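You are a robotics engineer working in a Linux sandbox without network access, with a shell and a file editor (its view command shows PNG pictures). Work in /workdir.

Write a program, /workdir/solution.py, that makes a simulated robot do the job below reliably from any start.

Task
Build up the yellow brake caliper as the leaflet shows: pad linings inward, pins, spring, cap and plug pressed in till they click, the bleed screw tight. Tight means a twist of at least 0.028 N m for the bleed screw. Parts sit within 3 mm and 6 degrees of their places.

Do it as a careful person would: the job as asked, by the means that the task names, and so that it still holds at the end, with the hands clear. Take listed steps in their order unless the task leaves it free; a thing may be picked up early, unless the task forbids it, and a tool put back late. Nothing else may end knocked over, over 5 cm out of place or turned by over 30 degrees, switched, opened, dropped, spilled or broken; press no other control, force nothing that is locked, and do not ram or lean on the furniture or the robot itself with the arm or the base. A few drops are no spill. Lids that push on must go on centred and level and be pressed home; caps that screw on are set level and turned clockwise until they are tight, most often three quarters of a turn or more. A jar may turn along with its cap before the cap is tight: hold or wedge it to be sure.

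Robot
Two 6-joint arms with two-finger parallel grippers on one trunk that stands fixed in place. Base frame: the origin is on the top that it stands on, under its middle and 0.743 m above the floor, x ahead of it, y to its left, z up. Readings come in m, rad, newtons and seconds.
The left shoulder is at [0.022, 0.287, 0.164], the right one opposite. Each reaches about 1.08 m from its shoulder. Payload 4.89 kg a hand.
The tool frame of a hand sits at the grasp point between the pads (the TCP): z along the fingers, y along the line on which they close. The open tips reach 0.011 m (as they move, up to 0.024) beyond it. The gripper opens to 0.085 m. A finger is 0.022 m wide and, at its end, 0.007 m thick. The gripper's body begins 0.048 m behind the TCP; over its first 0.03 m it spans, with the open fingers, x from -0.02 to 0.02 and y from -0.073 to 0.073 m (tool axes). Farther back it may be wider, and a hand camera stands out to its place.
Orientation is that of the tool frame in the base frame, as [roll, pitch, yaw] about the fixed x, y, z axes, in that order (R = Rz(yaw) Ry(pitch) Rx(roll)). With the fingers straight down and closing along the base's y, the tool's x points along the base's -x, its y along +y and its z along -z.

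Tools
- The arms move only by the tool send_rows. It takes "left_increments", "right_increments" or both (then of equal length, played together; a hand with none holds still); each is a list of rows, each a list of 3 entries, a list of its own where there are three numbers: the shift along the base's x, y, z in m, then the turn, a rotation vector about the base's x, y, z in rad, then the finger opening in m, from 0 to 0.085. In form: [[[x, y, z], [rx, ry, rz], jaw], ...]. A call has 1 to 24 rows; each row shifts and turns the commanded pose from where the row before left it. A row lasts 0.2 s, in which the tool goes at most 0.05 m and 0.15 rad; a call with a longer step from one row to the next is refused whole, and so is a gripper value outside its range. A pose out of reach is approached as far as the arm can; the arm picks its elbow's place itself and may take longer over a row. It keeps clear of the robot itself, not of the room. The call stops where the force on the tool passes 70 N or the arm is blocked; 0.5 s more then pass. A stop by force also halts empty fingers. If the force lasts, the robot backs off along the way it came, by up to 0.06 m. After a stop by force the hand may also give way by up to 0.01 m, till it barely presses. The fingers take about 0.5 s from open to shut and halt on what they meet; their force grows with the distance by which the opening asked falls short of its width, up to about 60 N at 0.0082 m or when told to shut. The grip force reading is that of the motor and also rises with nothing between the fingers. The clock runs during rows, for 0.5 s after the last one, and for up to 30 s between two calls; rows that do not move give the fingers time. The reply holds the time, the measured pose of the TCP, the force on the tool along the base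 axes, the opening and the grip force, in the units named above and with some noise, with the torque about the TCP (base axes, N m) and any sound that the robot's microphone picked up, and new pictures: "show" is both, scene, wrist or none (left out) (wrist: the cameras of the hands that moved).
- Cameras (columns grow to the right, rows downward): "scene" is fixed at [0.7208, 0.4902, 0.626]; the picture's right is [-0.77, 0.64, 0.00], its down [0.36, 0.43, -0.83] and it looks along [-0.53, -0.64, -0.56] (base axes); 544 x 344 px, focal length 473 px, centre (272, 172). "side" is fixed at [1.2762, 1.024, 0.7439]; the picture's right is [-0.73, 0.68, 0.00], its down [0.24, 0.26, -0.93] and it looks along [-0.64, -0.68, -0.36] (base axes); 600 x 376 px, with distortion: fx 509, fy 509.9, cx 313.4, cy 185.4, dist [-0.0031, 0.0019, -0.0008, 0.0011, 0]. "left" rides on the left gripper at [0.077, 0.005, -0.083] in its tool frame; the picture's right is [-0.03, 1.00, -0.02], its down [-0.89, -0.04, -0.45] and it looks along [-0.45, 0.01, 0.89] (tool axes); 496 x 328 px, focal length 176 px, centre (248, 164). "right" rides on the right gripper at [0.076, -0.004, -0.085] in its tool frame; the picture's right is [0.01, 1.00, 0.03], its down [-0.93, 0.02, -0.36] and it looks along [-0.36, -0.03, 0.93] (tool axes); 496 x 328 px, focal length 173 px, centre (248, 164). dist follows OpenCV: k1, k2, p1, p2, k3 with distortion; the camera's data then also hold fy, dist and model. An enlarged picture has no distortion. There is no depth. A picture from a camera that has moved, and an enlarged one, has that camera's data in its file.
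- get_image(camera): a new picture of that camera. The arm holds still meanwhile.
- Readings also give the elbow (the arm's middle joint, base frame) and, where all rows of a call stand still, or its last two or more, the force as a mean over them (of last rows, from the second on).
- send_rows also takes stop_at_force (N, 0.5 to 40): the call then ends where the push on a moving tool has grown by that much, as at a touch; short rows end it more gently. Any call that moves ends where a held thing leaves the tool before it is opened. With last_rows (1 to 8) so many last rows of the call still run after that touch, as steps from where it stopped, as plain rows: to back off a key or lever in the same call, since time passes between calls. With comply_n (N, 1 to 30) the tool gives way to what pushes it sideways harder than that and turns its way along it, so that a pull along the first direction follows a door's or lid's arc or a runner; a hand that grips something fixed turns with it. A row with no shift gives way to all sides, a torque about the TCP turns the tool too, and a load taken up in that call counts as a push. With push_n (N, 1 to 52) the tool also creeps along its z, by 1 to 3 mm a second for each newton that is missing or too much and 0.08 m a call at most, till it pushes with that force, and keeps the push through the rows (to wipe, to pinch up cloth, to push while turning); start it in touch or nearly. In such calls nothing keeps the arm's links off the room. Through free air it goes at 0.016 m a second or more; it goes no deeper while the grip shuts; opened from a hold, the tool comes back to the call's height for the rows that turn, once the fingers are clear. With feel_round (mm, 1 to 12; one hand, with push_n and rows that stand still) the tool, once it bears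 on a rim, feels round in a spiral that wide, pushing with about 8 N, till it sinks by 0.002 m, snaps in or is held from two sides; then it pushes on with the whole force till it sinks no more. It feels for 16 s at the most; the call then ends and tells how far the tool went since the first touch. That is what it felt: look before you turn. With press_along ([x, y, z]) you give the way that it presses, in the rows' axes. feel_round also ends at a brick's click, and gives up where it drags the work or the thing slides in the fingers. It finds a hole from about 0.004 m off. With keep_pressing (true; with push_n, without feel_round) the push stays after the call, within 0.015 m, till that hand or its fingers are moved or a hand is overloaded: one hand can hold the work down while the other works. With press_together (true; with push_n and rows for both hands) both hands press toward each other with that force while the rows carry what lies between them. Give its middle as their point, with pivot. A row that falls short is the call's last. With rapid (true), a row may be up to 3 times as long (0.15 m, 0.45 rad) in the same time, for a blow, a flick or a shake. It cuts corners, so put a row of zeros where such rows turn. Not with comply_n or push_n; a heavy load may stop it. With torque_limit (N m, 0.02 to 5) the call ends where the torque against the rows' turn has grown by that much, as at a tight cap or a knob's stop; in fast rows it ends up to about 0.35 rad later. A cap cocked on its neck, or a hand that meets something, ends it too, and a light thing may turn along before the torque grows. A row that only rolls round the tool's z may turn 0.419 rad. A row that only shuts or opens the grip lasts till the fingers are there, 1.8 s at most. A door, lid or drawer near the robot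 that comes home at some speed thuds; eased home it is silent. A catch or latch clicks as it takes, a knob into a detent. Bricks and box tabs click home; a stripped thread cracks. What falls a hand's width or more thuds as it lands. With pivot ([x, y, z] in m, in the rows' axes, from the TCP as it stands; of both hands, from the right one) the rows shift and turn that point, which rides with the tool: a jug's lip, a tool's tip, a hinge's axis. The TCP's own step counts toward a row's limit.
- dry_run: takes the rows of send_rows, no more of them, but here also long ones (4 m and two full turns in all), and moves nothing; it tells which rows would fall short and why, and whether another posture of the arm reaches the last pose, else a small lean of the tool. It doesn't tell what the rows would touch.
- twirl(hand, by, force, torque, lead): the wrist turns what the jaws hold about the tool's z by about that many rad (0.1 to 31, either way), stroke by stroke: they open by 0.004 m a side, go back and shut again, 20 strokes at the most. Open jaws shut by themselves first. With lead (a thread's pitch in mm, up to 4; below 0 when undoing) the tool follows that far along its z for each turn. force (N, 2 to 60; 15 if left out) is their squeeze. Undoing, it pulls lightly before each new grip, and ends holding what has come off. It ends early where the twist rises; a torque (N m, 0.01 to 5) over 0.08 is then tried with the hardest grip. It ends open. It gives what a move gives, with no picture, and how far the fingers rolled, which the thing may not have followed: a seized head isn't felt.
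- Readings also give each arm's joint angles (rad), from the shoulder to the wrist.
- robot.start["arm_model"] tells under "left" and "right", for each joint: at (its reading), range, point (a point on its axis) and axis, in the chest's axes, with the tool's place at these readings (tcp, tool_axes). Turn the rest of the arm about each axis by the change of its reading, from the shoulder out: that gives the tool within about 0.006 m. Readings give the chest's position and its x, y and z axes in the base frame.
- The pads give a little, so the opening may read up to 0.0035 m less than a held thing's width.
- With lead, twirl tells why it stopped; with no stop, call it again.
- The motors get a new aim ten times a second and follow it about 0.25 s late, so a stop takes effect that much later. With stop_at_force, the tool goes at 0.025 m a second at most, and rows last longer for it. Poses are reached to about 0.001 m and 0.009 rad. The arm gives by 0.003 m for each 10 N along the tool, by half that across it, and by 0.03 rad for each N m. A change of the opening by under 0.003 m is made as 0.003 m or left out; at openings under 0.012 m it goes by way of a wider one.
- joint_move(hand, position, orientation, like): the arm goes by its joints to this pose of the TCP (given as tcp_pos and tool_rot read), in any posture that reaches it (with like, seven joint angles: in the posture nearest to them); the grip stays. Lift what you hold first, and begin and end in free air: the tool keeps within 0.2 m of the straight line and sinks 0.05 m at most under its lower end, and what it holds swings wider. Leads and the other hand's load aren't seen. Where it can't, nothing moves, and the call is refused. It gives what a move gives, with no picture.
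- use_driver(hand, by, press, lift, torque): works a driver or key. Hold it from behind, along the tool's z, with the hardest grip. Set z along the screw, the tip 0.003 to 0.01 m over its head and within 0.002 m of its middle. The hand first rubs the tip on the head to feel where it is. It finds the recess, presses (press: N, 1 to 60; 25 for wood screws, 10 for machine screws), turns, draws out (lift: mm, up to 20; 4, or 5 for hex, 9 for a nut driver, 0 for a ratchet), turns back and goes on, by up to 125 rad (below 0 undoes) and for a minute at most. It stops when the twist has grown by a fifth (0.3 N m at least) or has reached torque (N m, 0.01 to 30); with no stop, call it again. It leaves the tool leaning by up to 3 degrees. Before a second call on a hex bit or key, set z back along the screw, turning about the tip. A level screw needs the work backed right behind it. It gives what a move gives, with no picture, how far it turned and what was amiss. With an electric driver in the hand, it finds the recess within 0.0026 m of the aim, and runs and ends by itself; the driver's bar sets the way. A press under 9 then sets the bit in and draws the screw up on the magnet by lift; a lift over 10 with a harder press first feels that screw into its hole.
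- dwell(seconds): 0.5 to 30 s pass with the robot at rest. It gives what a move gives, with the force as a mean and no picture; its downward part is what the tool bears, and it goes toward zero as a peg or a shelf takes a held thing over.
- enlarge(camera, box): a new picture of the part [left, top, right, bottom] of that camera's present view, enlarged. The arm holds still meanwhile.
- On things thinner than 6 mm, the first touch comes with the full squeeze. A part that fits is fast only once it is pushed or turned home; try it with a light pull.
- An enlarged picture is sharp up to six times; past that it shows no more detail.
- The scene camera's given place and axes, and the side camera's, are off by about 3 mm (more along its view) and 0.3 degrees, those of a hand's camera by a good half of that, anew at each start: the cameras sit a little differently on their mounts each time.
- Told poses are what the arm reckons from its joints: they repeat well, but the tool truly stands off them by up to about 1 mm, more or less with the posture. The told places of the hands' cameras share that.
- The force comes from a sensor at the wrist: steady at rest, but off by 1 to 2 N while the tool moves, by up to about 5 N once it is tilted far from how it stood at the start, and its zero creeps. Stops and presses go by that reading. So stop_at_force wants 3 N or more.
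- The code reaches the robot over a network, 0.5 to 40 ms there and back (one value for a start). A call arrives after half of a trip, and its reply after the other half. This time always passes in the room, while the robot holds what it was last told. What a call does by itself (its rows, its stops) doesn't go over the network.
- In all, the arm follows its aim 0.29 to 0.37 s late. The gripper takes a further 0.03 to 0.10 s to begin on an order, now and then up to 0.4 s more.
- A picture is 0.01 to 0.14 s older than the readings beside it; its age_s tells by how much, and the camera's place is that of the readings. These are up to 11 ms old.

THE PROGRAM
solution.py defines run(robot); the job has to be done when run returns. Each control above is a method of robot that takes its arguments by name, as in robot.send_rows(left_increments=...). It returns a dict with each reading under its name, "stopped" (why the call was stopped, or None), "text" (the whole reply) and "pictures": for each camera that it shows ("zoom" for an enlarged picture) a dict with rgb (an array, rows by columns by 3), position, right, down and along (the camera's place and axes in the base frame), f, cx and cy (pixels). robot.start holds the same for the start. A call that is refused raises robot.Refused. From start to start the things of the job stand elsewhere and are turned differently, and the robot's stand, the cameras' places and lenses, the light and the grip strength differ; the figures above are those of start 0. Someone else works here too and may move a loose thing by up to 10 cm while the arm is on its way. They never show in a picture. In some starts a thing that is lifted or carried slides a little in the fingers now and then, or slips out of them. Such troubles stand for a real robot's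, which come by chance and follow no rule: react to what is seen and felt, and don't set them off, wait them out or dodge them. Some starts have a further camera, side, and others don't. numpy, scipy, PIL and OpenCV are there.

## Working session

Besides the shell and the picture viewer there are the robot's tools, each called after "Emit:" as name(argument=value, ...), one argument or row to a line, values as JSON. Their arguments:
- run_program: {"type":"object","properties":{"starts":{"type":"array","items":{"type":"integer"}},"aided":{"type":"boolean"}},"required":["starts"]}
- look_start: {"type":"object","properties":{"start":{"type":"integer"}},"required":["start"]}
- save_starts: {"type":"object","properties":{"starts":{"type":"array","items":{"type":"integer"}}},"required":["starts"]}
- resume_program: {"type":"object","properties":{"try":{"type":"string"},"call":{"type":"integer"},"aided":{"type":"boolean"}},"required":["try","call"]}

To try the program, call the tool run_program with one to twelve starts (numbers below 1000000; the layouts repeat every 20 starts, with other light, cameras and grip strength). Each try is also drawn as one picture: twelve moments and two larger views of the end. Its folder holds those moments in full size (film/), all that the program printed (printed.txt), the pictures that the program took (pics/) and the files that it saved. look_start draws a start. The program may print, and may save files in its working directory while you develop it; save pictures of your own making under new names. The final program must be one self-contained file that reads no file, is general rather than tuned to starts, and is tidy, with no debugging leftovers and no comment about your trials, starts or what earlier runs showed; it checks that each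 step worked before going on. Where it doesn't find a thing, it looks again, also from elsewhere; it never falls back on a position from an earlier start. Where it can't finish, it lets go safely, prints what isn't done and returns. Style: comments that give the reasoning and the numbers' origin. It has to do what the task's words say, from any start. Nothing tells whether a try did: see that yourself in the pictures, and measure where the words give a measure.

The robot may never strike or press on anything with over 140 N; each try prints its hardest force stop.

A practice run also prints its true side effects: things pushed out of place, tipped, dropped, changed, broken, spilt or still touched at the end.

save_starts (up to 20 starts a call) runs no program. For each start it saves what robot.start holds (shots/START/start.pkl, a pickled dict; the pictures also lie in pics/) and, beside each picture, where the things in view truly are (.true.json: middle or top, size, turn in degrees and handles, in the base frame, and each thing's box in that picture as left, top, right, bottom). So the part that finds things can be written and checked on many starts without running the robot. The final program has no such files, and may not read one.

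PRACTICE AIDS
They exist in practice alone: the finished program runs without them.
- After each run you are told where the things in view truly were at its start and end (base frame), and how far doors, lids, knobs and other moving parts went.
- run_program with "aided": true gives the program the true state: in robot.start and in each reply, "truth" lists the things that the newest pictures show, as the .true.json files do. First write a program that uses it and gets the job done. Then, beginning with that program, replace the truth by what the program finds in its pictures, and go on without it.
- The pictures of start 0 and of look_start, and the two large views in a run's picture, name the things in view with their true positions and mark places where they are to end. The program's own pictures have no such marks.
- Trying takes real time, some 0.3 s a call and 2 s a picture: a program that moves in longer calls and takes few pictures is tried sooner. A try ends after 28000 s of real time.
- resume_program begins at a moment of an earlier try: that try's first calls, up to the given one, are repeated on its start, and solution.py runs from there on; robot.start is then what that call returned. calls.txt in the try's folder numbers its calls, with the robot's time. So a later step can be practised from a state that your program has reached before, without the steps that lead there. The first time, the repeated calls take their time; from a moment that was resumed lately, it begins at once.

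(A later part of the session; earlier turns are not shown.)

```bash
cd /workdir && ls && wc -l solution.py src/*.py && cat mk.sh && cat src/l_job.py
```

```text
__pycache__
data
dev
mk.sh
mont.py
par.sh
pics
runs
shots
solution.py
src
start0
v
  1954 solution.py
    91 src/a_head.py
   109 src/b_shape.py
   140 src/c_models.py
    95 src/d_arm.py
   248 src/e_vision.py
   192 src/f_search.py
   140 src/g_rig.py
    72 src/h_room.py
    99 src/i_bench.py
   160 src/j_parts.py
   240 src/k_survey.py
   303 src/l_job.py
  3843 total
#!/bin/bash
# mk.sh [extra dev files]: builds solution.py from src (plus the extras)
cd /workdir; cat src/*.py > solution.py
for f in "$@"; do echo >> solution.py; cat dev/$f >> solution.py; done
python -m py_compile solution.py && wc -l solution.py
# ---------------------------------------------------------------------------------------------
# The job
# ---------------------------------------------------------------------------------------------

# Forces in N: a touch; more than a pin's sliding takes (4 to 8); more than any catch takes (49).
TOUCH, SNAG, FIRMEST = 7.0, 13.0, 55.0
PITCH, TWIST = 1.0 * MM, 0.085  # the screw's thread, and three times the N m that count as tight
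ATTEMPTS = 10


class Job:
    def __init__(self, robot):
        # In the leaflet's order. The linings face the disc, the pins enter at the washers, and the
        # caliper's plate names its +x boss BLEED and the other one INLET.
        self.parts = [
            Part("back pad", PAD_KIND, at(0, 23.3, 103.3)),
            Part("front pad", PAD_KIND, at(0, -23.3, 103.3, 180)),
            Part("first pin", PIN_KIND, at(-PIN_X, WASHER_Y, PIN_Z, 90)),
            Part("second pin", PIN_KIND, at(PIN_X, WASHER_Y, PIN_Z, 90)),
            Part("spring", SPRING_KIND, at(0, 0, 91.8)),
            Part("bleed screw", SCREW_KIND, at(BOSS_X, BOSS_Y, 121.2)),
            Part("inlet plug", PLUG_KIND, at(-BOSS_X, BOSS_Y, 114.5)),
            Part("dust cap", CAP_KIND, at(BOSS_X, BOSS_Y, 124.2))]
        self.rig = Rig(robot)
        self.bench = Bench(self.rig)
        self.survey = Survey(self.bench, self.parts)
        self.caliper = self.survey.caliper
        self.done = []

    def build(self):
        self.survey.look_around()
        for part in self.parts:
            self.install(part)
            self.done.append(part)

    def install(self, part):
        """Takes a part to its seat. Whatever goes wrong, it lets go, looks, and starts from there."""
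        for _ in range(ATTEMPTS):
            try:
                if not part.pose:
                    self.survey.find(part)
                if self.attempt(part):
                    return
            except Trouble as trouble:
                print(f"{part.name}: {trouble}")
                if part.pose:
                    part.lose(part.pose.p)
        raise Trouble(f"the {part.name} is not in after {ATTEMPTS} attempts")

    def attempt(self, part):
        """One grip on a part, from taking it to letting go. Returns whether it is in."""
        begun, origin = self.is_begun(part, part.pose), part.pose
        plan = choose_plan(part, self.bench, self.caliper, begun)
        self.survey.calibrate(plan.hand)
        self.take(part, plan, begun)
        try:
            if begun:
                self.straighten(part, plan)
            if not (self.slide(part, plan) if begun else self.carry_in(part, plan)):
                raise Trouble("it snags on its way in")
            if part.shape is SCREW:
                self.tighten(part, plan)
            elif part.kind.clicks:
                furthest = before_seat(part.kind, plan.seat, plan.grip.short or -2.5 * MM)
                self.press(part, plan.hand, self.holding(part, furthest))
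        except Trouble:
            self.put_away(part, plan, origin)
            raise
        self.let_go(part, plan)
        return self.is_seated(part, plan)

    def short_of_seat(self, part, pose):
        """How far a part's nose is from where it belongs: back along its way, and to the side."""
        off = self.caliper.pose.into(pose.out(part.kind.nose)) - part.seat.out(part.kind.nose)
        back = -off @ part.kind.way
        return back, norm(off + back * part.kind.way)

    def is_begun(self, part, pose):
        """Whether a part at this pose sits in its hole, if not all the way."""
        back, aside = self.short_of_seat(part, pose)
        return back < part.kind.stroke - MM and aside < 6 * MM

    def take(self, part, plan, begun):
        """Grips a part, after a last look at it from just above."""
        rig, hand, grip = self.rig, plan.hand, plan.grip
        self.bench.make_way(hand, plan.tools)
        rig.jaws[hand] = opening(grip)
        self.bench.travel(hand, hovering(tool_at(part.pose, grip)))
        if not begun:
            shots = rig.close_ups([hand], part.pose.out(part.shape.skin), 8 * MM)
            yaws = (-20, 0, 20) if part.shape is SCREW else (0,)
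            if not shots or not self.survey.pick_out(part, spun(part.pose, yaws), 4 * MM, shots, LIKELY):
                raise Trouble("it is no longer where it was seen")
        tool = tool_at(part.pose, grip)
        rig.settle(hand, tool @ Pose(-0.025 * Z), within=1.5 * MM)
        stopped = rig.move(hand, tool, stop_at_force=TOUCH)
        if not stopped:
            rig.settle(hand, tool, within=0.7 * MM)
            rig.grip(hand, max(0, grip.width - part.kind.squeeze))
        if stopped or not self.holds(part, plan):
            rig.grip(hand, opening(grip))
            rig.move(hand, hovering(tool))
            raise Trouble("the fingers met something on their way down" if stopped else "the fingers missed it")
        # The fingers centre it between them.
        held, meant = rig.tool(hand).inverse() @ part.pose, tool.inverse() @ part.pose
        part.pose, part.hand = held.shifted((meant.p - held.p) * Y), hand

    def holds(self, part, plan):
        width, gap = plan.grip.width * self.bench.size, self.rig.gap(plan.hand)
        return max(width / 2, self.rig.jaws[plan.hand] + 0.8 * MM) < gap < width + 2 * MM

    def holding(self, part, pose):
        """The tool's pose that has the held part at this pose of the caliper's frame."""
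        tool = self.caliper.pose @ pose @ part.pose.inverse()
        return Pose(tool.p, tool.R)

    def carry_in(self, part, plan):
        """Lifts a part, carries it over, sees how it sits in the fingers, lines it up and slides it in."""
        rig, hand, kind = self.rig, plan.hand, part.kind
        over, start = (before_seat(kind, plan.seat, kind.stroke + STAND_OFF, up) for up in (OVER_SEAT, 0))
        stopped = rig.shift(hand, 0.035 * Z, pace=0.008)
        if stopped:
            raise Trouble(stopped)
        self.bench.travel(hand, self.holding(part, over).shifted(0.015 * Z))
        for _ in range(3):
            rig.move(hand, self.holding(part, over), stop_at_force=TOUCH)
            self.see_in_hand(part, plan, self.survey.close_look(hand, np.vstack(
                [(rig.tool(hand) @ part.pose).out(part.shape.skin), self.caliper.pose.out(start.out(kind.nose))])))
            rig.settle(hand, self.holding(part, over), part.pose.out(kind.nose), 2 * MM)
            if rig.move(hand, self.holding(part, start), stop_at_force=TOUCH):
                continue
            rig.settle(hand, self.holding(part, start), part.pose.out(kind.nose))
            if self.slide(part, plan):
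                return True
            rig.move(hand, self.holding(part, start), pace=0.008)
        return False

    def straighten(self, part, plan):
        """Lines up a part that has tilted in its hole."""
        back = self.short_of_seat(part, self.rig.tool(plan.hand) @ part.pose)[0]
        if back > part.kind.bears:
            self.rig.settle(plan.hand, self.holding(part, before_seat(part.kind, plan.seat, back)))

    def see_in_hand(self, part, plan, shots):
        """Measures a held part. Between flat pads it can only slide, and turn about their normal."""
        if not self.holds(part, plan):
            raise Trouble("it slipped out of the fingers")
        shape, pose, others = part.shape, part.pose, self.bench.others()
        if shape is CAP:
            across = pose.R[1]
            flattening = 1 - (self.rig.gap(plan.hand) + 0.5 * MM) / (plan.grip.width * pose.s)
            shape = Shape([(CAP.corners - flattening * np.outer(CAP.corners @ across, across)) / MM])
        doubts = np.array([3 * MM, 0.3 * MM, 3 * MM, 0.005, 0.05, 0.005, 0])
        best, pads = Body(shape, pose, plan.hand), Pose((finger_reach(plan.grip.width) - 7 * MM) * Z)
        if fit(best, shots, doubts, NEAR, others, hinge=pads) < SURE:
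            slid = [Body(shape, pads @ at(x, 0, z, 0, tip * Y) @ pads.inverse() @ pose, plan.hand)
                    for x in (-5, 0, 5) for z in (0, 5) for tip in (-20, -8, 0, 8, 20)]
            rival = max(slid, key=lambda body: fit(body, shots, doubts, NEAR, others, hinge=pads))
            best = rival if rival.match > best.match + 0.05 else best
        if best.match < 0.3:
            raise Trouble("it does not show in the fingers as it should")
        part.pose = best.pose

    def slide(self, part, plan):
        """Slides a held part in till it bears on its seat, or as far as the grip allows. Where it
        snags, it feels round for the opening. Returns whether it got there."""
        rig, hand, kind, short = self.rig, plan.hand, part.kind, plan.grip.short
        way, goal = self.caliper.pose.R @ kind.way, self.holding(part, before_seat(kind, plan.seat, short))
        rig.tare(hand)
        clicks, snags = rig.clicks, 0
        while snags < 4:
            before = (goal.p - rig.tool(hand).p) @ way
            rig.shift(hand, way * (before if short else max(before, 0) + 2 * MM),
                      stop_at_force=SNAG if part.shape is PIN else TOUCH)
            to_go, part.fast = (goal.p - rig.tool(hand).p) @ way, rig.clicks > clicks
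            if not self.holds(part, plan):
                raise Trouble("it slipped out of the fingers")
            if part.fast or to_go < max(2 * MM, kind.bears - short):
                return True
            if before - to_go < 1.5 * MM:
                snags += 1
                if snags > 1:
                    rig.stay(hand, 4, push_n=SNAG, feel_round=4, press_along=way.tolist())
                    rig.ease(hand)
        return False

    def press(self, part, hand, furthest):
        """Presses harder and harder till the part clicks, or the tool has got as far as it may. The
        arm bends aside under load, so it gives way sideways to keep the push straight."""
        rig, way, clicks = self.rig, self.caliper.pose.R @ part.kind.way, self.rig.clicks
        for step in range(40):
            load, to_go = rig.load(hand), (furthest.p - rig.tool(hand).p) @ way
            if part.fast or -load @ way > FIRMEST or to_go < 0:
                break
            if step == 0 and to_go > 10 * MM:
                rig.shift(hand, (to_go - 2 * MM) * way, stop_at_force=35)
            else:
                rig.shift(hand, 2.5 * MM * way + GIVE / 3 * (load - (load @ way) * way))
            part.fast = rig.clicks > clicks
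        rig.ease(hand)

    def thumb_home(self, part, plan):
        """Presses a part home from behind with the shut fingers, which cannot slide on it."""
        rig, hand, way = self.rig, plan.hand, self.caliper.pose.R @ part.kind.way
        seat = self.caliper.pose @ plan.seat
        tool, corners = tool_at(seat, plan.grip), gripper_shape(0).corners
        tips = tool.out(corners[corners[:, 2] > finger_reach(0) - 12 * MM])
        seated = tool.shifted(way * ((seat.out(part.shape.corners) @ way).min() - (tips @ way).max()))
        behind = seated.shifted(-way * (self.short_of_seat(part, part.pose)[0] + 4 * MM))
        rig.jaws[hand] = 0
        rig.move(hand, hovering(behind))
        if not rig.move(hand, behind, stop_at_force=TOUCH):
            rig.settle(hand, behind, within=MM)
            rig.tare(hand)
            self.press(part, hand, seated.shifted(3 * MM * way))
            rig.move(hand, behind)
        rig.move(hand, hovering(behind), pace=0.015)
        rig.grip(hand, opening(plan.grip))

    def tighten(self, screw, plan):
        """Runs the screw in stroke by stroke, and tightens it till the wrist reads the twist."""
        rig, hand, shut = self.rig, plan.hand, self.rig.jaws[plan.hand]
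        rig.ease(hand)
        start = rig.tool(hand)
        back = self.short_of_seat(screw, start @ screw.pose)[0]
        axis = (start @ screw.pose).out(-0.02 * Z) - start.p
        # It seats after some 7 turns; the last of them is made slowly, as the arm stops late.
        while not rig.roll(hand, STROKE, 0.14 if back > 1.2 * MM else 0.07, PITCH, pivot=axis.tolist(), torque_limit=TWIST):
            back -= PITCH * STROKE / math.tau
            if back < -2 * MM:
                raise Trouble("its thread has not taken")
            rig.grip(hand, opening(plan.grip))
            rig.roll(hand, -STROKE, 0.418)
            pose = self.caliper.pose @ before_seat(screw.kind, plan.seat, max(back, 0))
            screw.pose, axis = tool_at(pose, plan.grip).inverse() @ pose, ZERO
            rig.settle(hand, tool_at(pose, plan.grip), within=MM)
            rig.grip(hand, shut)
            if not self.holds(screw, plan):
                raise Trouble("the fingers lost its hexagon")
        for _ in range(12):
            before = rig.tool(hand)
            if rig.roll(hand, 0.2, 0.02, torque_limit=TWIST) and norm(turn_between(before.R, rig.tool(hand).R)) < 0.03:
                break
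        # A stop lets the twist fall off again, so it is built up by tiny steps and read at rest.
        for _ in range(10):
            rig.roll(hand, 0.005, 0.005)
            screw.fast = rig.twist(hand) > TWIST
            if screw.fast:
                break

    def let_go(self, part, plan):
        rig, hand = self.rig, plan.hand
        rig.ease(hand)
        part.pose, part.hand = rig.tool(hand) @ part.pose, None
        rig.grip(hand, opening(plan.grip))
        rig.move(hand, hovering(rig.tool(hand)), pace=0.015)

    def put_away(self, part, plan, origin):
        """Frees the hand after a mishap: a part that it still holds stays in its hole, or goes back
        to where it came from."""
        rig, hand = self.rig, plan.hand
        if not part.hand:
            return
        place = (rig.tool(hand) @ part.pose).out(part.shape.middle)
        if self.holds(part, plan) and not self.is_begun(part, rig.tool(hand) @ part.pose):
            tool, place = origin @ part.pose.inverse(), origin.p
            self.bench.travel(hand, Pose(tool.p + 0.035 * Z, tool.R))
            rig.settle(hand, Pose(tool.p + 0.02 * Z, tool.R))
            rig.tare(hand)
            rig.shift(hand, -0.022 * Z, stop_at_force=TOUCH)
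        self.let_go(part, plan)
        part.lose(place)

    def measure(self, part, hand):
        """Measures where a part has ended up in the caliper; returns how far from its seat."""
        shots = self.survey.close_look(hand, part.pose.out(part.shape.skin))
        way = self.caliper.pose.R @ part.kind.way
        best = self.survey.settled(part, [part.pose.shifted(-back * MM * way) for back in (0, 4, 8)], shots)
        if best.match < 0.3:
            raise Trouble("it does not show where it was let go")
        part.pose = best.pose
        return norm(self.caliper.pose.into(part.pose.out(part.shape.middle)) - part.seat.out(part.shape.middle))

    def is_seated(self, part, plan):
        """Whether a part is in its place and fast; one that only has to click is pressed again."""
        off = self.measure(part, plan.hand)
        if part.kind.clicks and not part.fast and off < 12 * MM:
            self.thumb_home(part, plan)
            off = self.measure(part, plan.hand)
        return off < 2.5 * MM and part.pose.lean < 5 * DEG and (part.fast or part.shape is PAD)

    def stand_clear(self):
        for hand in HANDS:
            self.bench.travel(hand, parked(hand, np.clip(bearings(hand, self.rig.tool(hand))[0], -2, 0.5)))


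def run(robot):
    job = Job(robot)
    try:
        job.build()
    except Trouble as trouble:
        print(f"Stopped: {trouble}. Not fitted:", ", ".join(part.name for part in job.parts[len(job.done):]))
    job.stand_clear()
```

```bash
cd /workdir && ./mk.sh debug.py && cat src/a_head.py src/b_shape.py src/c_models.py
```

```text
1954 solution.py
"""Builds up the yellow brake caliper: pads, pins, spring, bleed screw, inlet plug, dust cap."""
import collections
import functools
import itertools
import math

import cv2
import numpy as np
from scipy.spatial import ConvexHull, cKDTree
from scipy.spatial.distance import cdist
from scipy.spatial.transform import Rotation

MM = 0.001
DEG = math.pi / 180
X, Y, Z = np.eye(3)
ZERO = np.zeros(3)
HANDS = ("left", "right")
OTHER = {"left": "right", "right": "left"}


class Trouble(Exception):
    """A step did not work out as it should; the text says what was seen or felt."""


# ---------------------------------------------------------------------------------------------
# Poses
# ---------------------------------------------------------------------------------------------

def norm(v):
    return float(np.linalg.norm(v))


def unit(v):
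    return v / np.maximum(np.linalg.norm(v, axis=-1, keepdims=True), 1e-12)


def wrap(angle):
    return (angle + math.pi) % (2 * math.pi) - math.pi


def turn(vector):
    """The matrix of a rotation vector."""
    return cv2.Rodrigues(np.asarray(vector, float))[0]


def turn_between(first, second):
    """The rotation vector, about the base's axes, that takes one orientation into the other."""
    return Rotation.from_matrix(second @ first.T).as_rotvec()


class Pose:
    """A frame: its origin p, its axes as the columns of R, and the size s of what it carries."""

    def __init__(self, p=ZERO, R=np.eye(3), s=1.0):
        self.p, self.R, self.s = np.array(p, float), np.array(R, float), float(s)

    def __matmul__(self, inner):
        return Pose(self.out(inner.p), self.R @ inner.R, self.s * inner.s)

    def out(self, points):
        """Points given in this frame, in the frame around it."""
        return self.p + self.s * np.asarray(points, float) @ self.R.T

    def into(self, points):
        return (np.asarray(points, float) - self.p) @ self.R / self.s

    def inverse(self):
        return Pose(self.into(ZERO), self.R.T, 1 / self.s)

    def shifted(self, by):
        return Pose(self.p + by, self.R, self.s)

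    @property
    def yaw(self):
        return math.atan2(self.R[1, 0], self.R[0, 0])

    @property
    def lean(self):
        """The angle between this frame's z and the vertical."""
        return math.acos(np.clip(self.R[2, 2], -1, 1))


def upright(p, yaw, s=1.0):
    return Pose(p, turn(yaw * Z), s)


def pointing_down(yaw):
    """The tool's axes with the fingers straight down and the camera's side facing along yaw."""
    return turn(yaw * Z) @ np.diag([1.0, -1.0, -1.0])


# ---------------------------------------------------------------------------------------------
# Shapes: things as sets of convex solids, from which their visible edges follow
# ---------------------------------------------------------------------------------------------

def box(xs, ys, zs):
    return np.array(list(itertools.product(xs, ys, zs)), float)


def prism(outline, ys):
    """An outline in the x-z plane, drawn out along y."""
    return np.array([(x, y, z) for x, z in outline for y in ys], float)


def circle(centre, axis, radius, corners=32):
    """A circle about the x (0), y (1) or z (2) axis."""
    angles = np.arange(corners) * 2 * math.pi / corners
    points = np.tile(np.array(centre, float), (corners, 1))
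    points[:, (axis + 1) % 3] += radius * np.cos(angles)
    points[:, (axis + 2) % 3] += radius * np.sin(angles)
    return points


def turned(centre, axis, profile, corners=32):
    """A convex turned part; profile lists (place along the axis, radius)."""
    return np.vstack([circle(np.array(centre, float) + at * np.eye(3)[axis], axis, radius, corners)
                      for at, radius in profile])


def mirrored(outline):
    return list(outline) + [(-x, z) for x, z in outline]


class Shape:
    """solids: corner lists in mm. loops: (closed line, the way it faces), such as a hole's rim.
    blinds: solids that hide what is behind them but whose own edges are too soft to measure.
    patch: the shape of that piece whose colour tells the thing, where it is not all of one colour."""

    def __init__(self, solids, loops=(), blinds=(), patch=None):
        edges, self.hulls, self.triangles, self.patch = [], [], [], patch or self
        for number, corners in enumerate(list(solids) + list(blinds)):
            hull = ConvexHull(corners * MM)
            middle = hull.points.mean(0)
            reach = np.linalg.norm(hull.points - middle, axis=1).max()
            self.hulls.append((np.unique(hull.equations.round(7), axis=0), middle, reach))
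            self.triangles += list(hull.points[hull.simplices])
            if number >= len(solids):
                continue
            normals = hull.equations[:, :3]
            for i, triangle in enumerate(hull.simplices):
                for k, j in enumerate(hull.neighbors[i]):
                    if j > i and normals[i] @ normals[j] < 0.99999:
                        edges.append((*hull.points[np.delete(triangle, k)], normals[i], normals[j]))
        self.corners = np.vstack(list(solids) + list(blinds)) * MM
        self.middle = (self.corners.min(0) + self.corners.max(0)) / 2
        self.radius = np.linalg.norm(self.corners - self.middle, axis=1).max()
        # Faces that meet at under 25 degrees belong to a round surface: only its outline shows.
        sharp = [first @ second < math.cos(25 * DEG) for _, _, first, second in edges]
        for line, facing in loops:
            edges += [(a, b, facing, facing) for a, b in zip(line * MM, np.roll(line * MM, 1, 0))]
            sharp += [True] * len(line)
        self.start, self.end, self.face_a, self.face_b = (np.array(v) for v in zip(*edges))
        self.sharp = np.array(sharp)

    def skin(self):
        """Points all over the surface, about 4 mm apart: what the arms have to keep clear of."""
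        points = []
        for a, b, c in self.triangles:
            u, v = (np.linspace(0, 1, 2 + int(norm(side) / (3 * MM))) for side in (b - a, c - a))
            u, v = (w.reshape(-1, 1) for w in np.meshgrid(u, v))
            points.append((a + u * (b - a) + v * (c - a))[(u + v)[:, 0] <= 1.001])
        points = np.vstack(points)
        return points[np.unique((points / (4 * MM)).round(), axis=0, return_index=True)[1]]

    def hides(self, eye, points, grown=-0.05 * MM):
        """Which points are hidden from the eye by this shape, grown by so much all round."""
        hidden = np.zeros(len(points), bool)
        rays = eye - points
        ways = unit(rays)
        if not np.any(np.linalg.norm(np.cross(self.middle - points, ways), axis=1) < self.radius):
            return hidden
        for planes, middle, reach in self.hulls:
            passing = np.linalg.norm(np.cross(middle - points, ways), axis=1)
            near = np.flatnonzero(~hidden & (passing < reach + 2 * max(grown, 0)))
            if not len(near):
                continue
            height = points[near] @ planes[:, :3].T + planes[:, 3] - grown
            climb = rays[near] @ planes[:, :3].T + 1e-12
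            crossing = -height / climb
            enters = np.where(climb < 0, crossing, 0).max(1).clip(0)
            leaves = np.where(climb > 0, crossing, 1).min(1).clip(None, 1)
            hidden[near] = enters < leaves
        return hidden

    def edges(self, eye, spacing):
        """Points along the edges that show from the eye, and the edges' directions there."""
        front_a = np.sum((eye - self.start) * self.face_a, 1) > 0
        front_b = np.sum((eye - self.start) * self.face_b, 1) > 0
        shown = (front_a != front_b) | (self.sharp & front_a)
        start, run = self.start[shown], (self.end - self.start)[shown]
        lengths = np.linalg.norm(run, axis=1)
        ends = np.cumsum(lengths)
        marks = np.arange(spacing / 2, ends[-1], spacing)
        edge = np.searchsorted(ends, marks)
        points = start[edge] + run[edge] * (1 - (ends[edge] - marks) / lengths[edge])[:, None]
        seen = ~self.hides(eye, points)
        return points[seen], unit(run[edge][seen])


# All measures below are in mm at size 1 and were taken from calibrated close-up pictures. The
# caliper, its parts and their holders share one size factor, which is measured at run time.

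# Caliper: origin on the bench under its middle, x along the disc, y the way that the pins go in.
BOSS_X, BOSS_Y, BOSS_TOP = 53.45, 43.95, 100.8
PIN_X, PIN_Z, WASHER_Y = 22.95, 95.15, -40.05
WALL_Y, DISC_Y, BRIDGE_TOP = 26.5, 10.7, 91.5


def caliper_shape():
    def wall(inset, top):
        return mirrored([(66.7 - inset / 2, top), (69.7 - inset, top - 3 + inset / 2),
                         (69.7 - inset, 45.4), (46.9 - inset / 2, 23.4 + inset)])

    arc = [(130 * math.sin(a), 130 * math.cos(a) - 57.55) for a in np.linspace(-0.32, 0.32, 13)]
    solids = [prism(arc + mirrored([(40, 24)]), (-DISC_Y, DISC_Y)),
              box((-100.25, 100.25), (-71.7, 71.7), (0, 6))]
    blinds = [box((-45, 45), (-30, 30), (23, 32)), box((-88, 88), (-11, 11), (6, 45))]
    loops = []
    for side in (-1, 1):
        boss, washer = (side * BOSS_X, BOSS_Y, 0), (side * PIN_X, 0, PIN_Z)
        bridge = [(39.5, BRIDGE_TOP), (63, BRIDGE_TOP), (68.7, 85.8), (68.7, 76), (37, 76), (37, 86)]
        solids += [
            turned(boss, 2, [(70, 9.3), (BOSS_TOP, 9.3)]),
            turned(washer, 1, [(-38.4, 6.8), (WASHER_Y, 6.8)]),
            prism([(side * x, z) for x, z in bridge], (-32.5, 32.5)),
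            np.vstack([prism(wall(0, 78.8), [side * 26.6]), prism(wall(2, 79.15), [side * 53.45]),
                       prism(wall(0, 81.15), [side * 29.5, side * 51.45])]),
            turned((0, 0, 53.5), 1, [(side * 45, 24.8), (side * 58.2, 24.8), (side * 62.1, 21)])]
        blinds.append(box((side * 36.9, side * 69), (-30, 30), (29, 77)))
        loops += [(circle((side * BOSS_X, BOSS_Y, BOSS_TOP), 2, 4.9), Z),
                  (circle((side * PIN_X, WASHER_Y, PIN_Z), 1, 4.25), -Y)]
        loops += [(circle((0, side * WALL_Y, 53.5), 1, r), -side * Y) for r in (20.4, 12.75)]
        for end in (-1, 1):
            lug_ys = (end * WALL_Y, end * 38.3)
            solids += [
                np.vstack([turned(washer, 1, [(y, 7) for y in lug_ys]),
                           box((side * PIN_X - 7, side * PIN_X + 7), lug_ys, [77])]),
                turned((side * 57.4, 0, 62.45), 1, [(end * 53, 7.15), (end * 56.7, 7.15)], 12)[1::2]]
            loops.append((circle((side * 90.2, end * 61.1, 7), 2, 7.8), Z))
    return Shape(solids, loops, blinds)


# Pad: origin at the top of the back plate, in the middle; the lining faces -y.
PAD_HEIGHT, PLATE_HALF, LINING_Y = 71.6, 2.36, -11.9


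def pad_shape():
    plate = mirrored([(32.3, -PAD_HEIGHT), (35.85, -68), (35.85, -24.2), (31.55, -5.2), (26.85, 0)])
    lining = [(0.9, -71), (29.7, -71), (31.8, -69), (31.8, -32.8), (22.3, -29.5), (0.9, -27.1)]
    return Shape([prism(plate, (-PLATE_HALF, PLATE_HALF))] +
                 [prism([(side * x, z) for x, z in lining], (LINING_Y, -PLATE_HALF))
                  for side in (-1, 1)])


# Rack and block: origin on the bench under the middle. The places on them are those of the parts'
# own origins.
RACK_SLOT_Y, RACK_FLOOR = 33.4, 12.3
BLOCK_TOP, CRADLE_XS, CRADLE_Y, CRADLE_Z = 18.5, (-71.25, -23.35), -40.55, 31.35


def rack_shape():
    rails = [box((-42.8, 42.8), (slot * RACK_SLOT_Y + side * 8.7, slot * RACK_SLOT_Y + side * 15.7),
                 (11, 27.6)) for slot in (-1, 1) for side in (-1, 1)]
    return Shape([box((-52.55, 52.55), (-62.15, 62.15), (0, RACK_FLOOR))] + rails)


def block_shape():
    posts = [box((x + side * 3.4, x + side * 10.1), (end * 20.3, end * 27.4), (17, 31.95))
             for x in CRADLE_XS for side in (-1, 1) for end in (-1, 1)]
    return Shape([box((-100.2, 100.2), (-71.25, 71.25), (0, BLOCK_TOP))] + posts)


# Spring: origin under its middle, level with its feet; x along it. Only the upper face shines,
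# so the sheet is drawn thinner than it is.
SPRING_HEIGHT = 26.2


def spring_shape():
    half = [(7.35, SPRING_HEIGHT), (9.15, 9.9), (30.9, 9.9), (38.4, 1.3), (48.1, 1.3)]
    line = np.array([(-x, z) for x, z in half[::-1]] + half)
    strips = [(a, b, unit(b - a)[::-1] * (0.2, -0.2)) for a, b in zip(line, line[1:])]
    return Shape([prism([a, b, b + under, a + under], (-10.55, 10.55)) for a, b, under in strips])


def leaflet_shape():
    """Origin under the middle; the printed board leans back by 30 degrees, towards +y."""
    board = prism([(-95, 0), (-92, 0), (58, 261.5), (56, 262.5)], (-207, 207))
    ribs = [prism([(-90, 2), (79, 2), (8, 174)], (x - 1, x + 1)) for x in (-124, 124)]
    base = box((-92, 95), (-207, 207), (0, 2))
    return Shape([solid[:, [1, 0, 2]] for solid in (board, base)],
                 blinds=[rib[:, [1, 0, 2]] for rib in ribs])


# Pin: origin where the shank leaves the head, x towards the point.
PIN_LENGTH, HEAD_LENGTH = 80.0, 11.0
PIN_HEAD = turned(ZERO, 0, [(-HEAD_LENGTH, 4.55), (0, 4.55)])
PIN = Shape([turned(ZERO, 0, [(0, 2.5), (75, 2.5), (PIN_LENGTH, 1)]), PIN_HEAD], patch=Shape([PIN_HEAD]))

# Screw, plug and cap: origin in the middle of the top, z up.
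SCREW_LENGTH, PLUG_LENGTH, CAP_LENGTH = 30.5, 22.7, 14.0
SCREW = Shape([turned(ZERO, 2, [(0, 2.35), (-4.1, 3.45), (-7, 3.45)]),
               turned(ZERO, 2, [(-11, 6.1), (-20.2, 6.1)], 6),
               turned(ZERO, 2, [(-20, 4.1), (-28, 4.1), (-SCREW_LENGTH, 2.5)])],
              blinds=[turned(ZERO, 2, [(-7, 2.6), (-11, 2.6)], 12)])
PLUG = Shape([turned(ZERO, 2, [(0, 6.2), (-11.5, 6.2)]),
              turned(ZERO, 2, [(-11.5, 8.6), (-13.3, 8.6)]),
              turned(ZERO, 2, [(-13, 4.4), (-PLUG_LENGTH, 4.0)])])
# The cap is dead black, so its top is drawn rounded: then only its outline counts.
CAP = Shape([turned(ZERO, 2, [(1.8 * math.cos(a) - 1.8, 4.6 + 1.8 * math.sin(a))
                              for a in np.linspace(0, math.pi / 2, 5)] + [(-CAP_LENGTH, 6.4)])])
CALIPER, PAD, SPRING = caliper_shape(), pad_shape(), spring_shape()
RACK, BLOCK, LEAFLET = rack_shape(), block_shape(), leaflet_shape()

CORNER_X, CORNER_RADIUS = 6.05, 4.95  # the fingertips' rounded corners


def finger_reach(gap):
    """How far the fingertips stand beyond the TCP: the linkage swings them out as they shut."""
    return MM * np.interp(gap / MM, [0, 10, 20, 30, 40, 50, 60, 70, 85.3],
                          [24.2, 24.33, 24.0, 23.4, 22.3, 20.8, 18.8, 16.2, 10.96])


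@functools.lru_cache(maxsize=None)
def gripper_shape(gap):
    """The gripper in the tool frame. Only the two pads are measured; the linkage just hides."""
    half, tip = gap / MM / 2 * 1.004, finger_reach(gap) / MM
    corner = [(CORNER_X + CORNER_RADIUS * math.cos(a), tip - CORNER_RADIUS * (1 - math.sin(a)))
              for a in np.linspace(0, math.pi / 2, 6)]
    outline = mirrored([(11, tip - 37.5)] + corner)
    solids, blinds = [], [box((-32, 32), (-40, 40), (-130, -66))]
    for side in (-1, 1):
        solids += [prism(outline, (side * (half + a), side * (half + b)))
                   for a, b in ((0, 1.56), (1.56, 6.62))]
        knuckle = box((-15, 15), (side * (half + 1), side * (half + 22)), (tip - 60, tip - 39))
        blinds += [box((-8.5, 8.5), (side * (half + 6.8), side * (half + 16)), (tip - 40, tip - 5)),
                   np.vstack([knuckle, box((-21, 21), (side * 5, side * 72), (-90, -62))])]
    return Shape(solids, blinds=blinds)
```

```bash
cd /workdir && cat src/g_rig.py src/h_room.py src/i_bench.py
```

```text
# ---------------------------------------------------------------------------------------------
# The robot's controls
# ---------------------------------------------------------------------------------------------

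WIDE_OPEN, MOST_ROWS = 0.085, 24
ROW_SHIFT, ROW_TURN = 0.04, 0.14  # a little under what one row may take
GIVE = 0.3 * MM                   # how far the arm gives along the tool for each newton


class Rig:
    """The robot, with its latest readings and the number of clicks that it has heard."""

    def __init__(self, robot):
        self.robot, self.readings, self.clicks = robot, robot.start, 0
        self.pictures = robot.start["pictures"]
        self.cameras = {name: Camera(name, picture) for name, picture in self.pictures.items()}
        self.first_shots = [Shot(self.cameras[name], picture, robot.start)
                            for name, picture in self.pictures.items()]
        self.mounts = {shot.camera.name: self.tool(shot.camera.name).inverse() @ shot.told
                       for shot in self.first_shots if shot.camera.name in HANDS}
        self.jaws = {hand: min(self.gap(hand), WIDE_OPEN) for hand in HANDS}
        self.tares = {hand: ZERO for hand in HANDS}

    def call(self, control, **arguments):
        """Runs a control; returns why it was stopped, or None."""
        self.readings = getattr(self.robot, control)(**arguments)
        self.clicks += self.heard("snap") or self.heard("click")
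        return self.readings["stopped"]

    def heard(self, sound):
        return sound in str(self.readings.get("heard"))

    def tool(self, hand):
        return tool_pose(self.readings, hand)

    def gap(self, hand):
        return self.readings[f"{hand}_finger_gap"]

    def force(self, hand):
        return np.array(self.readings.get(f"{hand}_mean force", self.readings[f"{hand}_contact_force"]))

    def tare(self, hand):
        self.stay(hand, 2)
        self.tares[hand] = self.force(hand)

    def load(self, hand):
        """The force that has come onto the tool since it was last tared."""
        return self.force(hand) - self.tares[hand]

    def twist(self, hand):
        """The torque that resists a clockwise roll. One reading is off by up to 0.03 N m, hence five."""
        torques = []
        for _ in range(5):
            self.call("dwell", seconds=0.5)
            torques.append(self.readings[f"{hand}_torque"])
        return -np.mean(torques, 0) @ self.tool(hand).R[:, 2]

    def shot(self, name):
        return Shot(self.cameras[name], self.robot.get_image(camera=name)["pictures"][name], self.readings)

    def close_ups(self, names, points, margin, covers=()):
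        """Enlarged pictures of the points and so much around them, from those of the cameras that
        have a good part of them in view."""
        shots = []
        for name in names:
            camera = self.cameras[name]
            view = Shot(camera, self.pictures[name], self.readings)
            if name in HANDS:
                view.told = self.tool(name) @ self.mounts[name]
            if view.shows(points, covers).mean() < 0.2:
                continue
            pixels = view.project(points).clip(0, camera.size)
            span = np.ptp(pixels, axis=0) + 2 * margin * view.scale(points.mean(0))
            half = camera.size / 2 * np.clip((span / camera.size).max(), 1 / 6, 0.98)
            middle = np.clip((pixels.min(0) + pixels.max(0)) / 2, half, camera.size - half)
            reply = self.robot.enlarge(camera=name, box=[*(middle - half).tolist(), *(middle + half).tolist()])
            shots.append(Shot(camera, reply["pictures"]["zoom"], self.readings))
        return shots

    def rows(self, hand, poses, pace=ROW_SHIFT, spin_pace=ROW_TURN):
        rows, last = [], self.tool(hand)
        for pose in poses:
            shift, spin = pose.p - last.p, turn_between(last.R, pose.R)
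            count = max(1, math.ceil(norm(shift) / pace), math.ceil(norm(spin) / spin_pace))
            rows += [[(shift / count).tolist(), (spin / count).tolist(), float(self.jaws[hand])]] * count
            last = pose
        return rows

    def reaches(self, hand, poses):
        """Whether the arm can pass through the poses without meeting a joint's stop or the robot."""
        some = poses[::-math.ceil(len(poses) / MOST_ROWS)][::-1]
        reply = self.robot.dry_run(**{f"{hand}_increments": self.rows(hand, some, math.inf, math.inf)})
        return not any("fall short" in key for key in reply)

    def move(self, hand, *poses, pace=ROW_SHIFT, spin_pace=ROW_TURN, **limits):
        """Goes through the poses in straight lines; returns why it was stopped, or None."""
        rows = self.rows(hand, poses, pace, spin_pace)
        for at in range(0, len(rows), MOST_ROWS):
            stopped = self.call("send_rows", **{f"{hand}_increments": rows[at:at + MOST_ROWS]}, **limits)
            if stopped:
                return stopped
        return None

    def shift(self, hand, by, **options):
        return self.move(hand, self.tool(hand).shifted(by), **options)

    def roll(self, hand, angle, spin_pace, lead=0.0, **limits):
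        """Rolls the tool about its z, and advances it by lead for each turn."""
        goal = self.tool(hand) @ upright(lead * angle / math.tau * Z, angle)
        return self.move(hand, goal, spin_pace=spin_pace, **limits)

    def ease(self, hand):
        """Takes the load off the tool, a little less each time than the arm is said to give."""
        for _ in range(6):
            load, along = self.load(hand), self.tool(hand).R[:, 2]
            if norm(load) < 5:
                break
            self.shift(hand, GIVE * (0.7 * load + 0.3 * (load @ along) * along))

    def stay(self, hand, rows, **options):
        return self.move(hand, *[self.tool(hand)] * rows, **options)

    def grip(self, hand, jaw):
        self.jaws[hand] = jaw
        self.stay(hand, 1)

    def settle(self, hand, pose, point=ZERO, within=0.5 * MM):
        """Brings the tool, and above all that point of its frame, exactly to a pose nearby. The
        joints stick and slip by about 1 mm, so each round makes up only a part of the miss."""
        for share in (1, 0.7, 0.6, 0.6, 0.5, 0.5, 0.5):
            now = self.tool(hand)
            miss, spin = pose.out(point) - now.out(point), turn_between(now.R, pose.R)
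            if norm(miss) < within and norm(spin) < 0.008:
                break
            axes = turn(share * spin) @ now.R
            stopped = self.move(hand, Pose(now.out(point) + share * miss - axes @ point, axes), pace=0.015)
            if stopped:
                raise Trouble(stopped)


# ---------------------------------------------------------------------------------------------
# Getting about: room for the arms, and ways through it
# ---------------------------------------------------------------------------------------------

ROOM_WANTED = 0.02  # round the arms, and round the fingers while they travel


class Room:
    """The free space between things, the bench top, the mast and the other arm's balls."""

    def __init__(self, things, bench, balls):
        skins = [thing.pose.out(thing.shape.skin) for thing in things]
        self.tree = cKDTree(np.vstack([9 * Z] + skins))
        self.bench, self.balls = bench, np.vstack([MAST, balls])

    def gaps(self, balls):
        to_things = self.tree.query(balls[:, :3], distance_upper_bound=0.12)[0]
        return np.minimum(np.minimum(to_things, balls[:, 2] - self.bench) - balls[:, 3],
                          gaps_between(balls, self.balls))

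    def around(self, posture, jaw, at_fingers=ROOM_WANTED, load=None):
        """1 if the arm has all the room wanted, 0 if it touches. load: balls in the tool frame."""
        if not posture.reached:
            return -9.0
        balls = hand_balls(round(jaw, 3))
        balls = balls if load is None else np.vstack([balls, load])
        wanted = np.interp(balls[:, 2], [-0.09, -0.02], [ROOM_WANTED, at_fingers])
        shoulder, upper_arm, *rest = posture.arm
        hand = posture.carried(balls)
        hand_gaps = np.minimum(self.gaps(hand), gaps_between(hand, np.vstack([shoulder, upper_arm])))
        return min(1.0, (hand_gaps / wanted).min(), self.gaps(np.vstack([upper_arm, *rest])).min() / ROOM_WANTED)

    def along(self, hand, path, jaw, load=None):
        return min(self.around(Posture(hand, pose), jaw, load=load) for pose in path)

    def way(self, hand, start, goal, jaw, load=None):
        """The way from one tool pose to another that has the most room for the least detour: up,
        across and down, if need be by a bow out to the front. Returns its room and its poses."""
        at_ends = self.along(hand, [start, goal], jaw, load)
        best_worth, best = -math.inf, None
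        for bow, rise in sorted(itertools.product((0, 0.08, 0.2), (0, 0.04, 0.1, 0.16, 0.24, 0.32)), key=sum):
            if best_worth > at_ends + 1 - bow - rise:
                break
            level = min(start.p[2], goal.p[2]) + rise
            first, last = (pose.shifted(max(0, level - pose.p[2]) * Z) for pose in (start, goal))
            corners = [first, first.shifted(bow * X), last.shifted(bow * X), last]
            across = [pose for a, b in zip(corners, corners[1:]) for pose in swung(hand, a, b)] or [last]
            up, down = swung(hand, start, first), swung(hand, last, goal)
            room_across = self.along(hand, across, jaw, load)
            room = min(room_across, self.along(hand, up + down + [start], jaw, load))
            if room + room_across - bow - rise > best_worth:
                best_worth, best = room + room_across - bow - rise, (room - min(0, at_ends), up + across + down)
        return best


def swung(hand, start, goal):
    """Tool poses, about a row apart, between two. Swing and roll change evenly, so the wrist turns
    the way round that its joint allows."""
    first, last = bearings(hand, start), bearings(hand, goal)
    leans = [turn_between(np.eye(3), held_out(hand, *at).R.T @ pose.R) for at, pose in ((first, start), (last, goal))]
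    swing, _, _, roll = last - first
    count = math.ceil(max(1.2 * norm(goal.p - start.p) / ROW_SHIFT,
                          (abs(swing - roll) + norm(leans[1] - leans[0])) / ROW_TURN) - 1e-3)
    return [held_out(hand, *(first + t * (last - first))) @ Pose(ZERO, turn((1 - t) * leans[0] + t * leans[1]))
            for t in np.linspace(0, 1, count + 1)[1:]]


def parked(hand, swing):
    """An arm folded up high, over all that stands on the bench and over the other arm's wrist."""
    return held_out(hand, swing, 0.27, 0.6, -1.5)


class Bench:
    """What stands where, and the arms' moves among it."""

    def __init__(self, rig):
        self.rig = rig
        self.things = []
        self.height, self.size = 0.0, 1.0  # of the bench top, and of the job's things
        self.busy = None                   # the hand that was last at work

    def others(self, *but):
        """The things whose places are known and that no hand holds."""
        return [thing for thing in self.things if thing.pose and not thing.hand and thing not in but]

    def balls(self, hand, tool, first_limb=0):
        posture = Posture(hand, tool)
        return np.vstack([*posture.arm[first_limb:], posture.carried(hand_balls(WIDE_OPEN))])

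    def room(self, hand, but=None, alone=False):
        """The room for an arm. With alone, only the shoulder of the other one counts."""
        other = OTHER[hand], self.rig.tool(OTHER[hand])
        return Room(self.others(but), self.height, Posture(*other).arm[0] if alone else self.balls(*other))

    def travel(self, hand, goal):
        """Takes a hand, with what it holds, through free air to a pose."""
        loads = [thing.pose.out(thing.shape.skin[::12]) for thing in self.things if thing.hand == hand]
        load = np.insert(loads[0], 3, 4 * MM, axis=1) if loads else None
        room, path = self.room(hand).way(hand, self.rig.tool(hand), goal, self.rig.jaws[hand], load)
        if room < -0.25 or not self.rig.reaches(hand, path):
            raise Trouble(f"the {hand} arm has no free way to {goal.p.round(3)}")
        stopped = self.rig.move(hand, *path, goal)
        if stopped:
            raise Trouble(stopped)

    def swings(self, hand):
        """The swings that an arm can get to: the foot of its upper arm sweeps round some 70 mm over
        the bench and cannot pass a taller thing."""
        room, now = self.room(hand, alone=True), Posture(hand, self.rig.tool(hand)).swing

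        def gap(swing):
            return room.gaps(Posture(hand, parked(hand, swing)).arm[1]).min()

        least = min(2 * MM, gap(now) - MM)
        return [now] + [swing for step in (-0.1, 0.1) for swing in itertools.takewhile(
            lambda swing: abs(swing) < 2 and gap(swing) > least, itertools.count(now + step, step))]

    def parking(self, hand):
        """Returns a function that tells, for poses of this hand, how much room the other arm can
        leave them (1 is plenty) and where it best waits for that, swinging as little as may be."""
        idle, own = OTHER[hand], self.swings(hand)
        room, swings = self.room(idle, alone=True), self.swings(idle)
        stands = [(pose, self.balls(idle, pose, 1), room.along(idle, [pose], WIDE_OPEN) / 3 - abs(swing - swings[0]) / 10)
                  for swing in swings for pose in [parked(idle, swing)]]

        def best_for(poses):
            needed = np.vstack([self.balls(hand, pose) for pose in poses])
            rated = [(min(1, gaps_between(balls, needed).min() / (3 * ROOM_WANTED)), worth, pose)
                     for pose, balls, worth in stands]
            left, _, pose = max(rated, key=lambda entry: entry[0] + entry[1])
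            gets_there = all(min(own) - 0.1 < Posture(hand, pose).swing < max(own) + 0.1 for pose in poses)
            return (min(1, 3 * left) if gets_there else -1), pose

        return best_for

    def make_way(self, hand, poses):
        idle, pose = OTHER[hand], self.parking(hand)(poses)[1]
        if norm(self.rig.tool(idle).p - pose.p) > 0.01:
            self.travel(idle, pose)
        self.busy = hand

    def viewpoints(self, hand, place, aside=0.0):
        """Poses with room to spare from which the hand's camera looks down on a place of the bench,
        past the fingers, in the order of their roll."""
        room, found = self.room(hand, alone=True), []
        for yaw in np.arange(8) * 45 * DEG:
            axes = pointing_down(yaw)
            poses = [Pose(place * (1, 1, 0) + (self.height + height) * Z + axes @ (-0.035, aside, 0), axes)
                     for height in (0.19, 0.26, 0.34)]
            found += [pose for pose in poses if room.along(hand, [pose], WIDE_OPEN) > 0.6][:1]
        return sorted(found, key=lambda pose: Posture(hand, pose).roll)

    def look_at(self, place, span):
        """A close-up of a place of the bench from a hand over it, if one can get there."""
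        def effort(choice):
            hand, pose = choice
            _, reach, height, roll = bearings(hand, pose)
            # Close to its shoulder an arm stands in its own view.
            return ((hand != self.busy) + 10 * height + 20 * max(0, 0.33 - reach) +
                    0.3 * abs(roll - Posture(hand, self.rig.tool(hand)).roll))

        parking = functools.cache(self.parking)
        for hand, pose in sorted(((hand, pose) for hand in HANDS for pose in self.viewpoints(hand, place)), key=effort):
            if parking(hand)([pose])[0] > 0.5:
                self.make_way(hand, [pose, pose.shifted(-0.1 * Z)])
                self.travel(hand, pose)
                break
        square = place + box((-span, 0, span), (-span, 0, span), (0.02,))
        return self.rig.close_ups([self.busy], square, 0)
```

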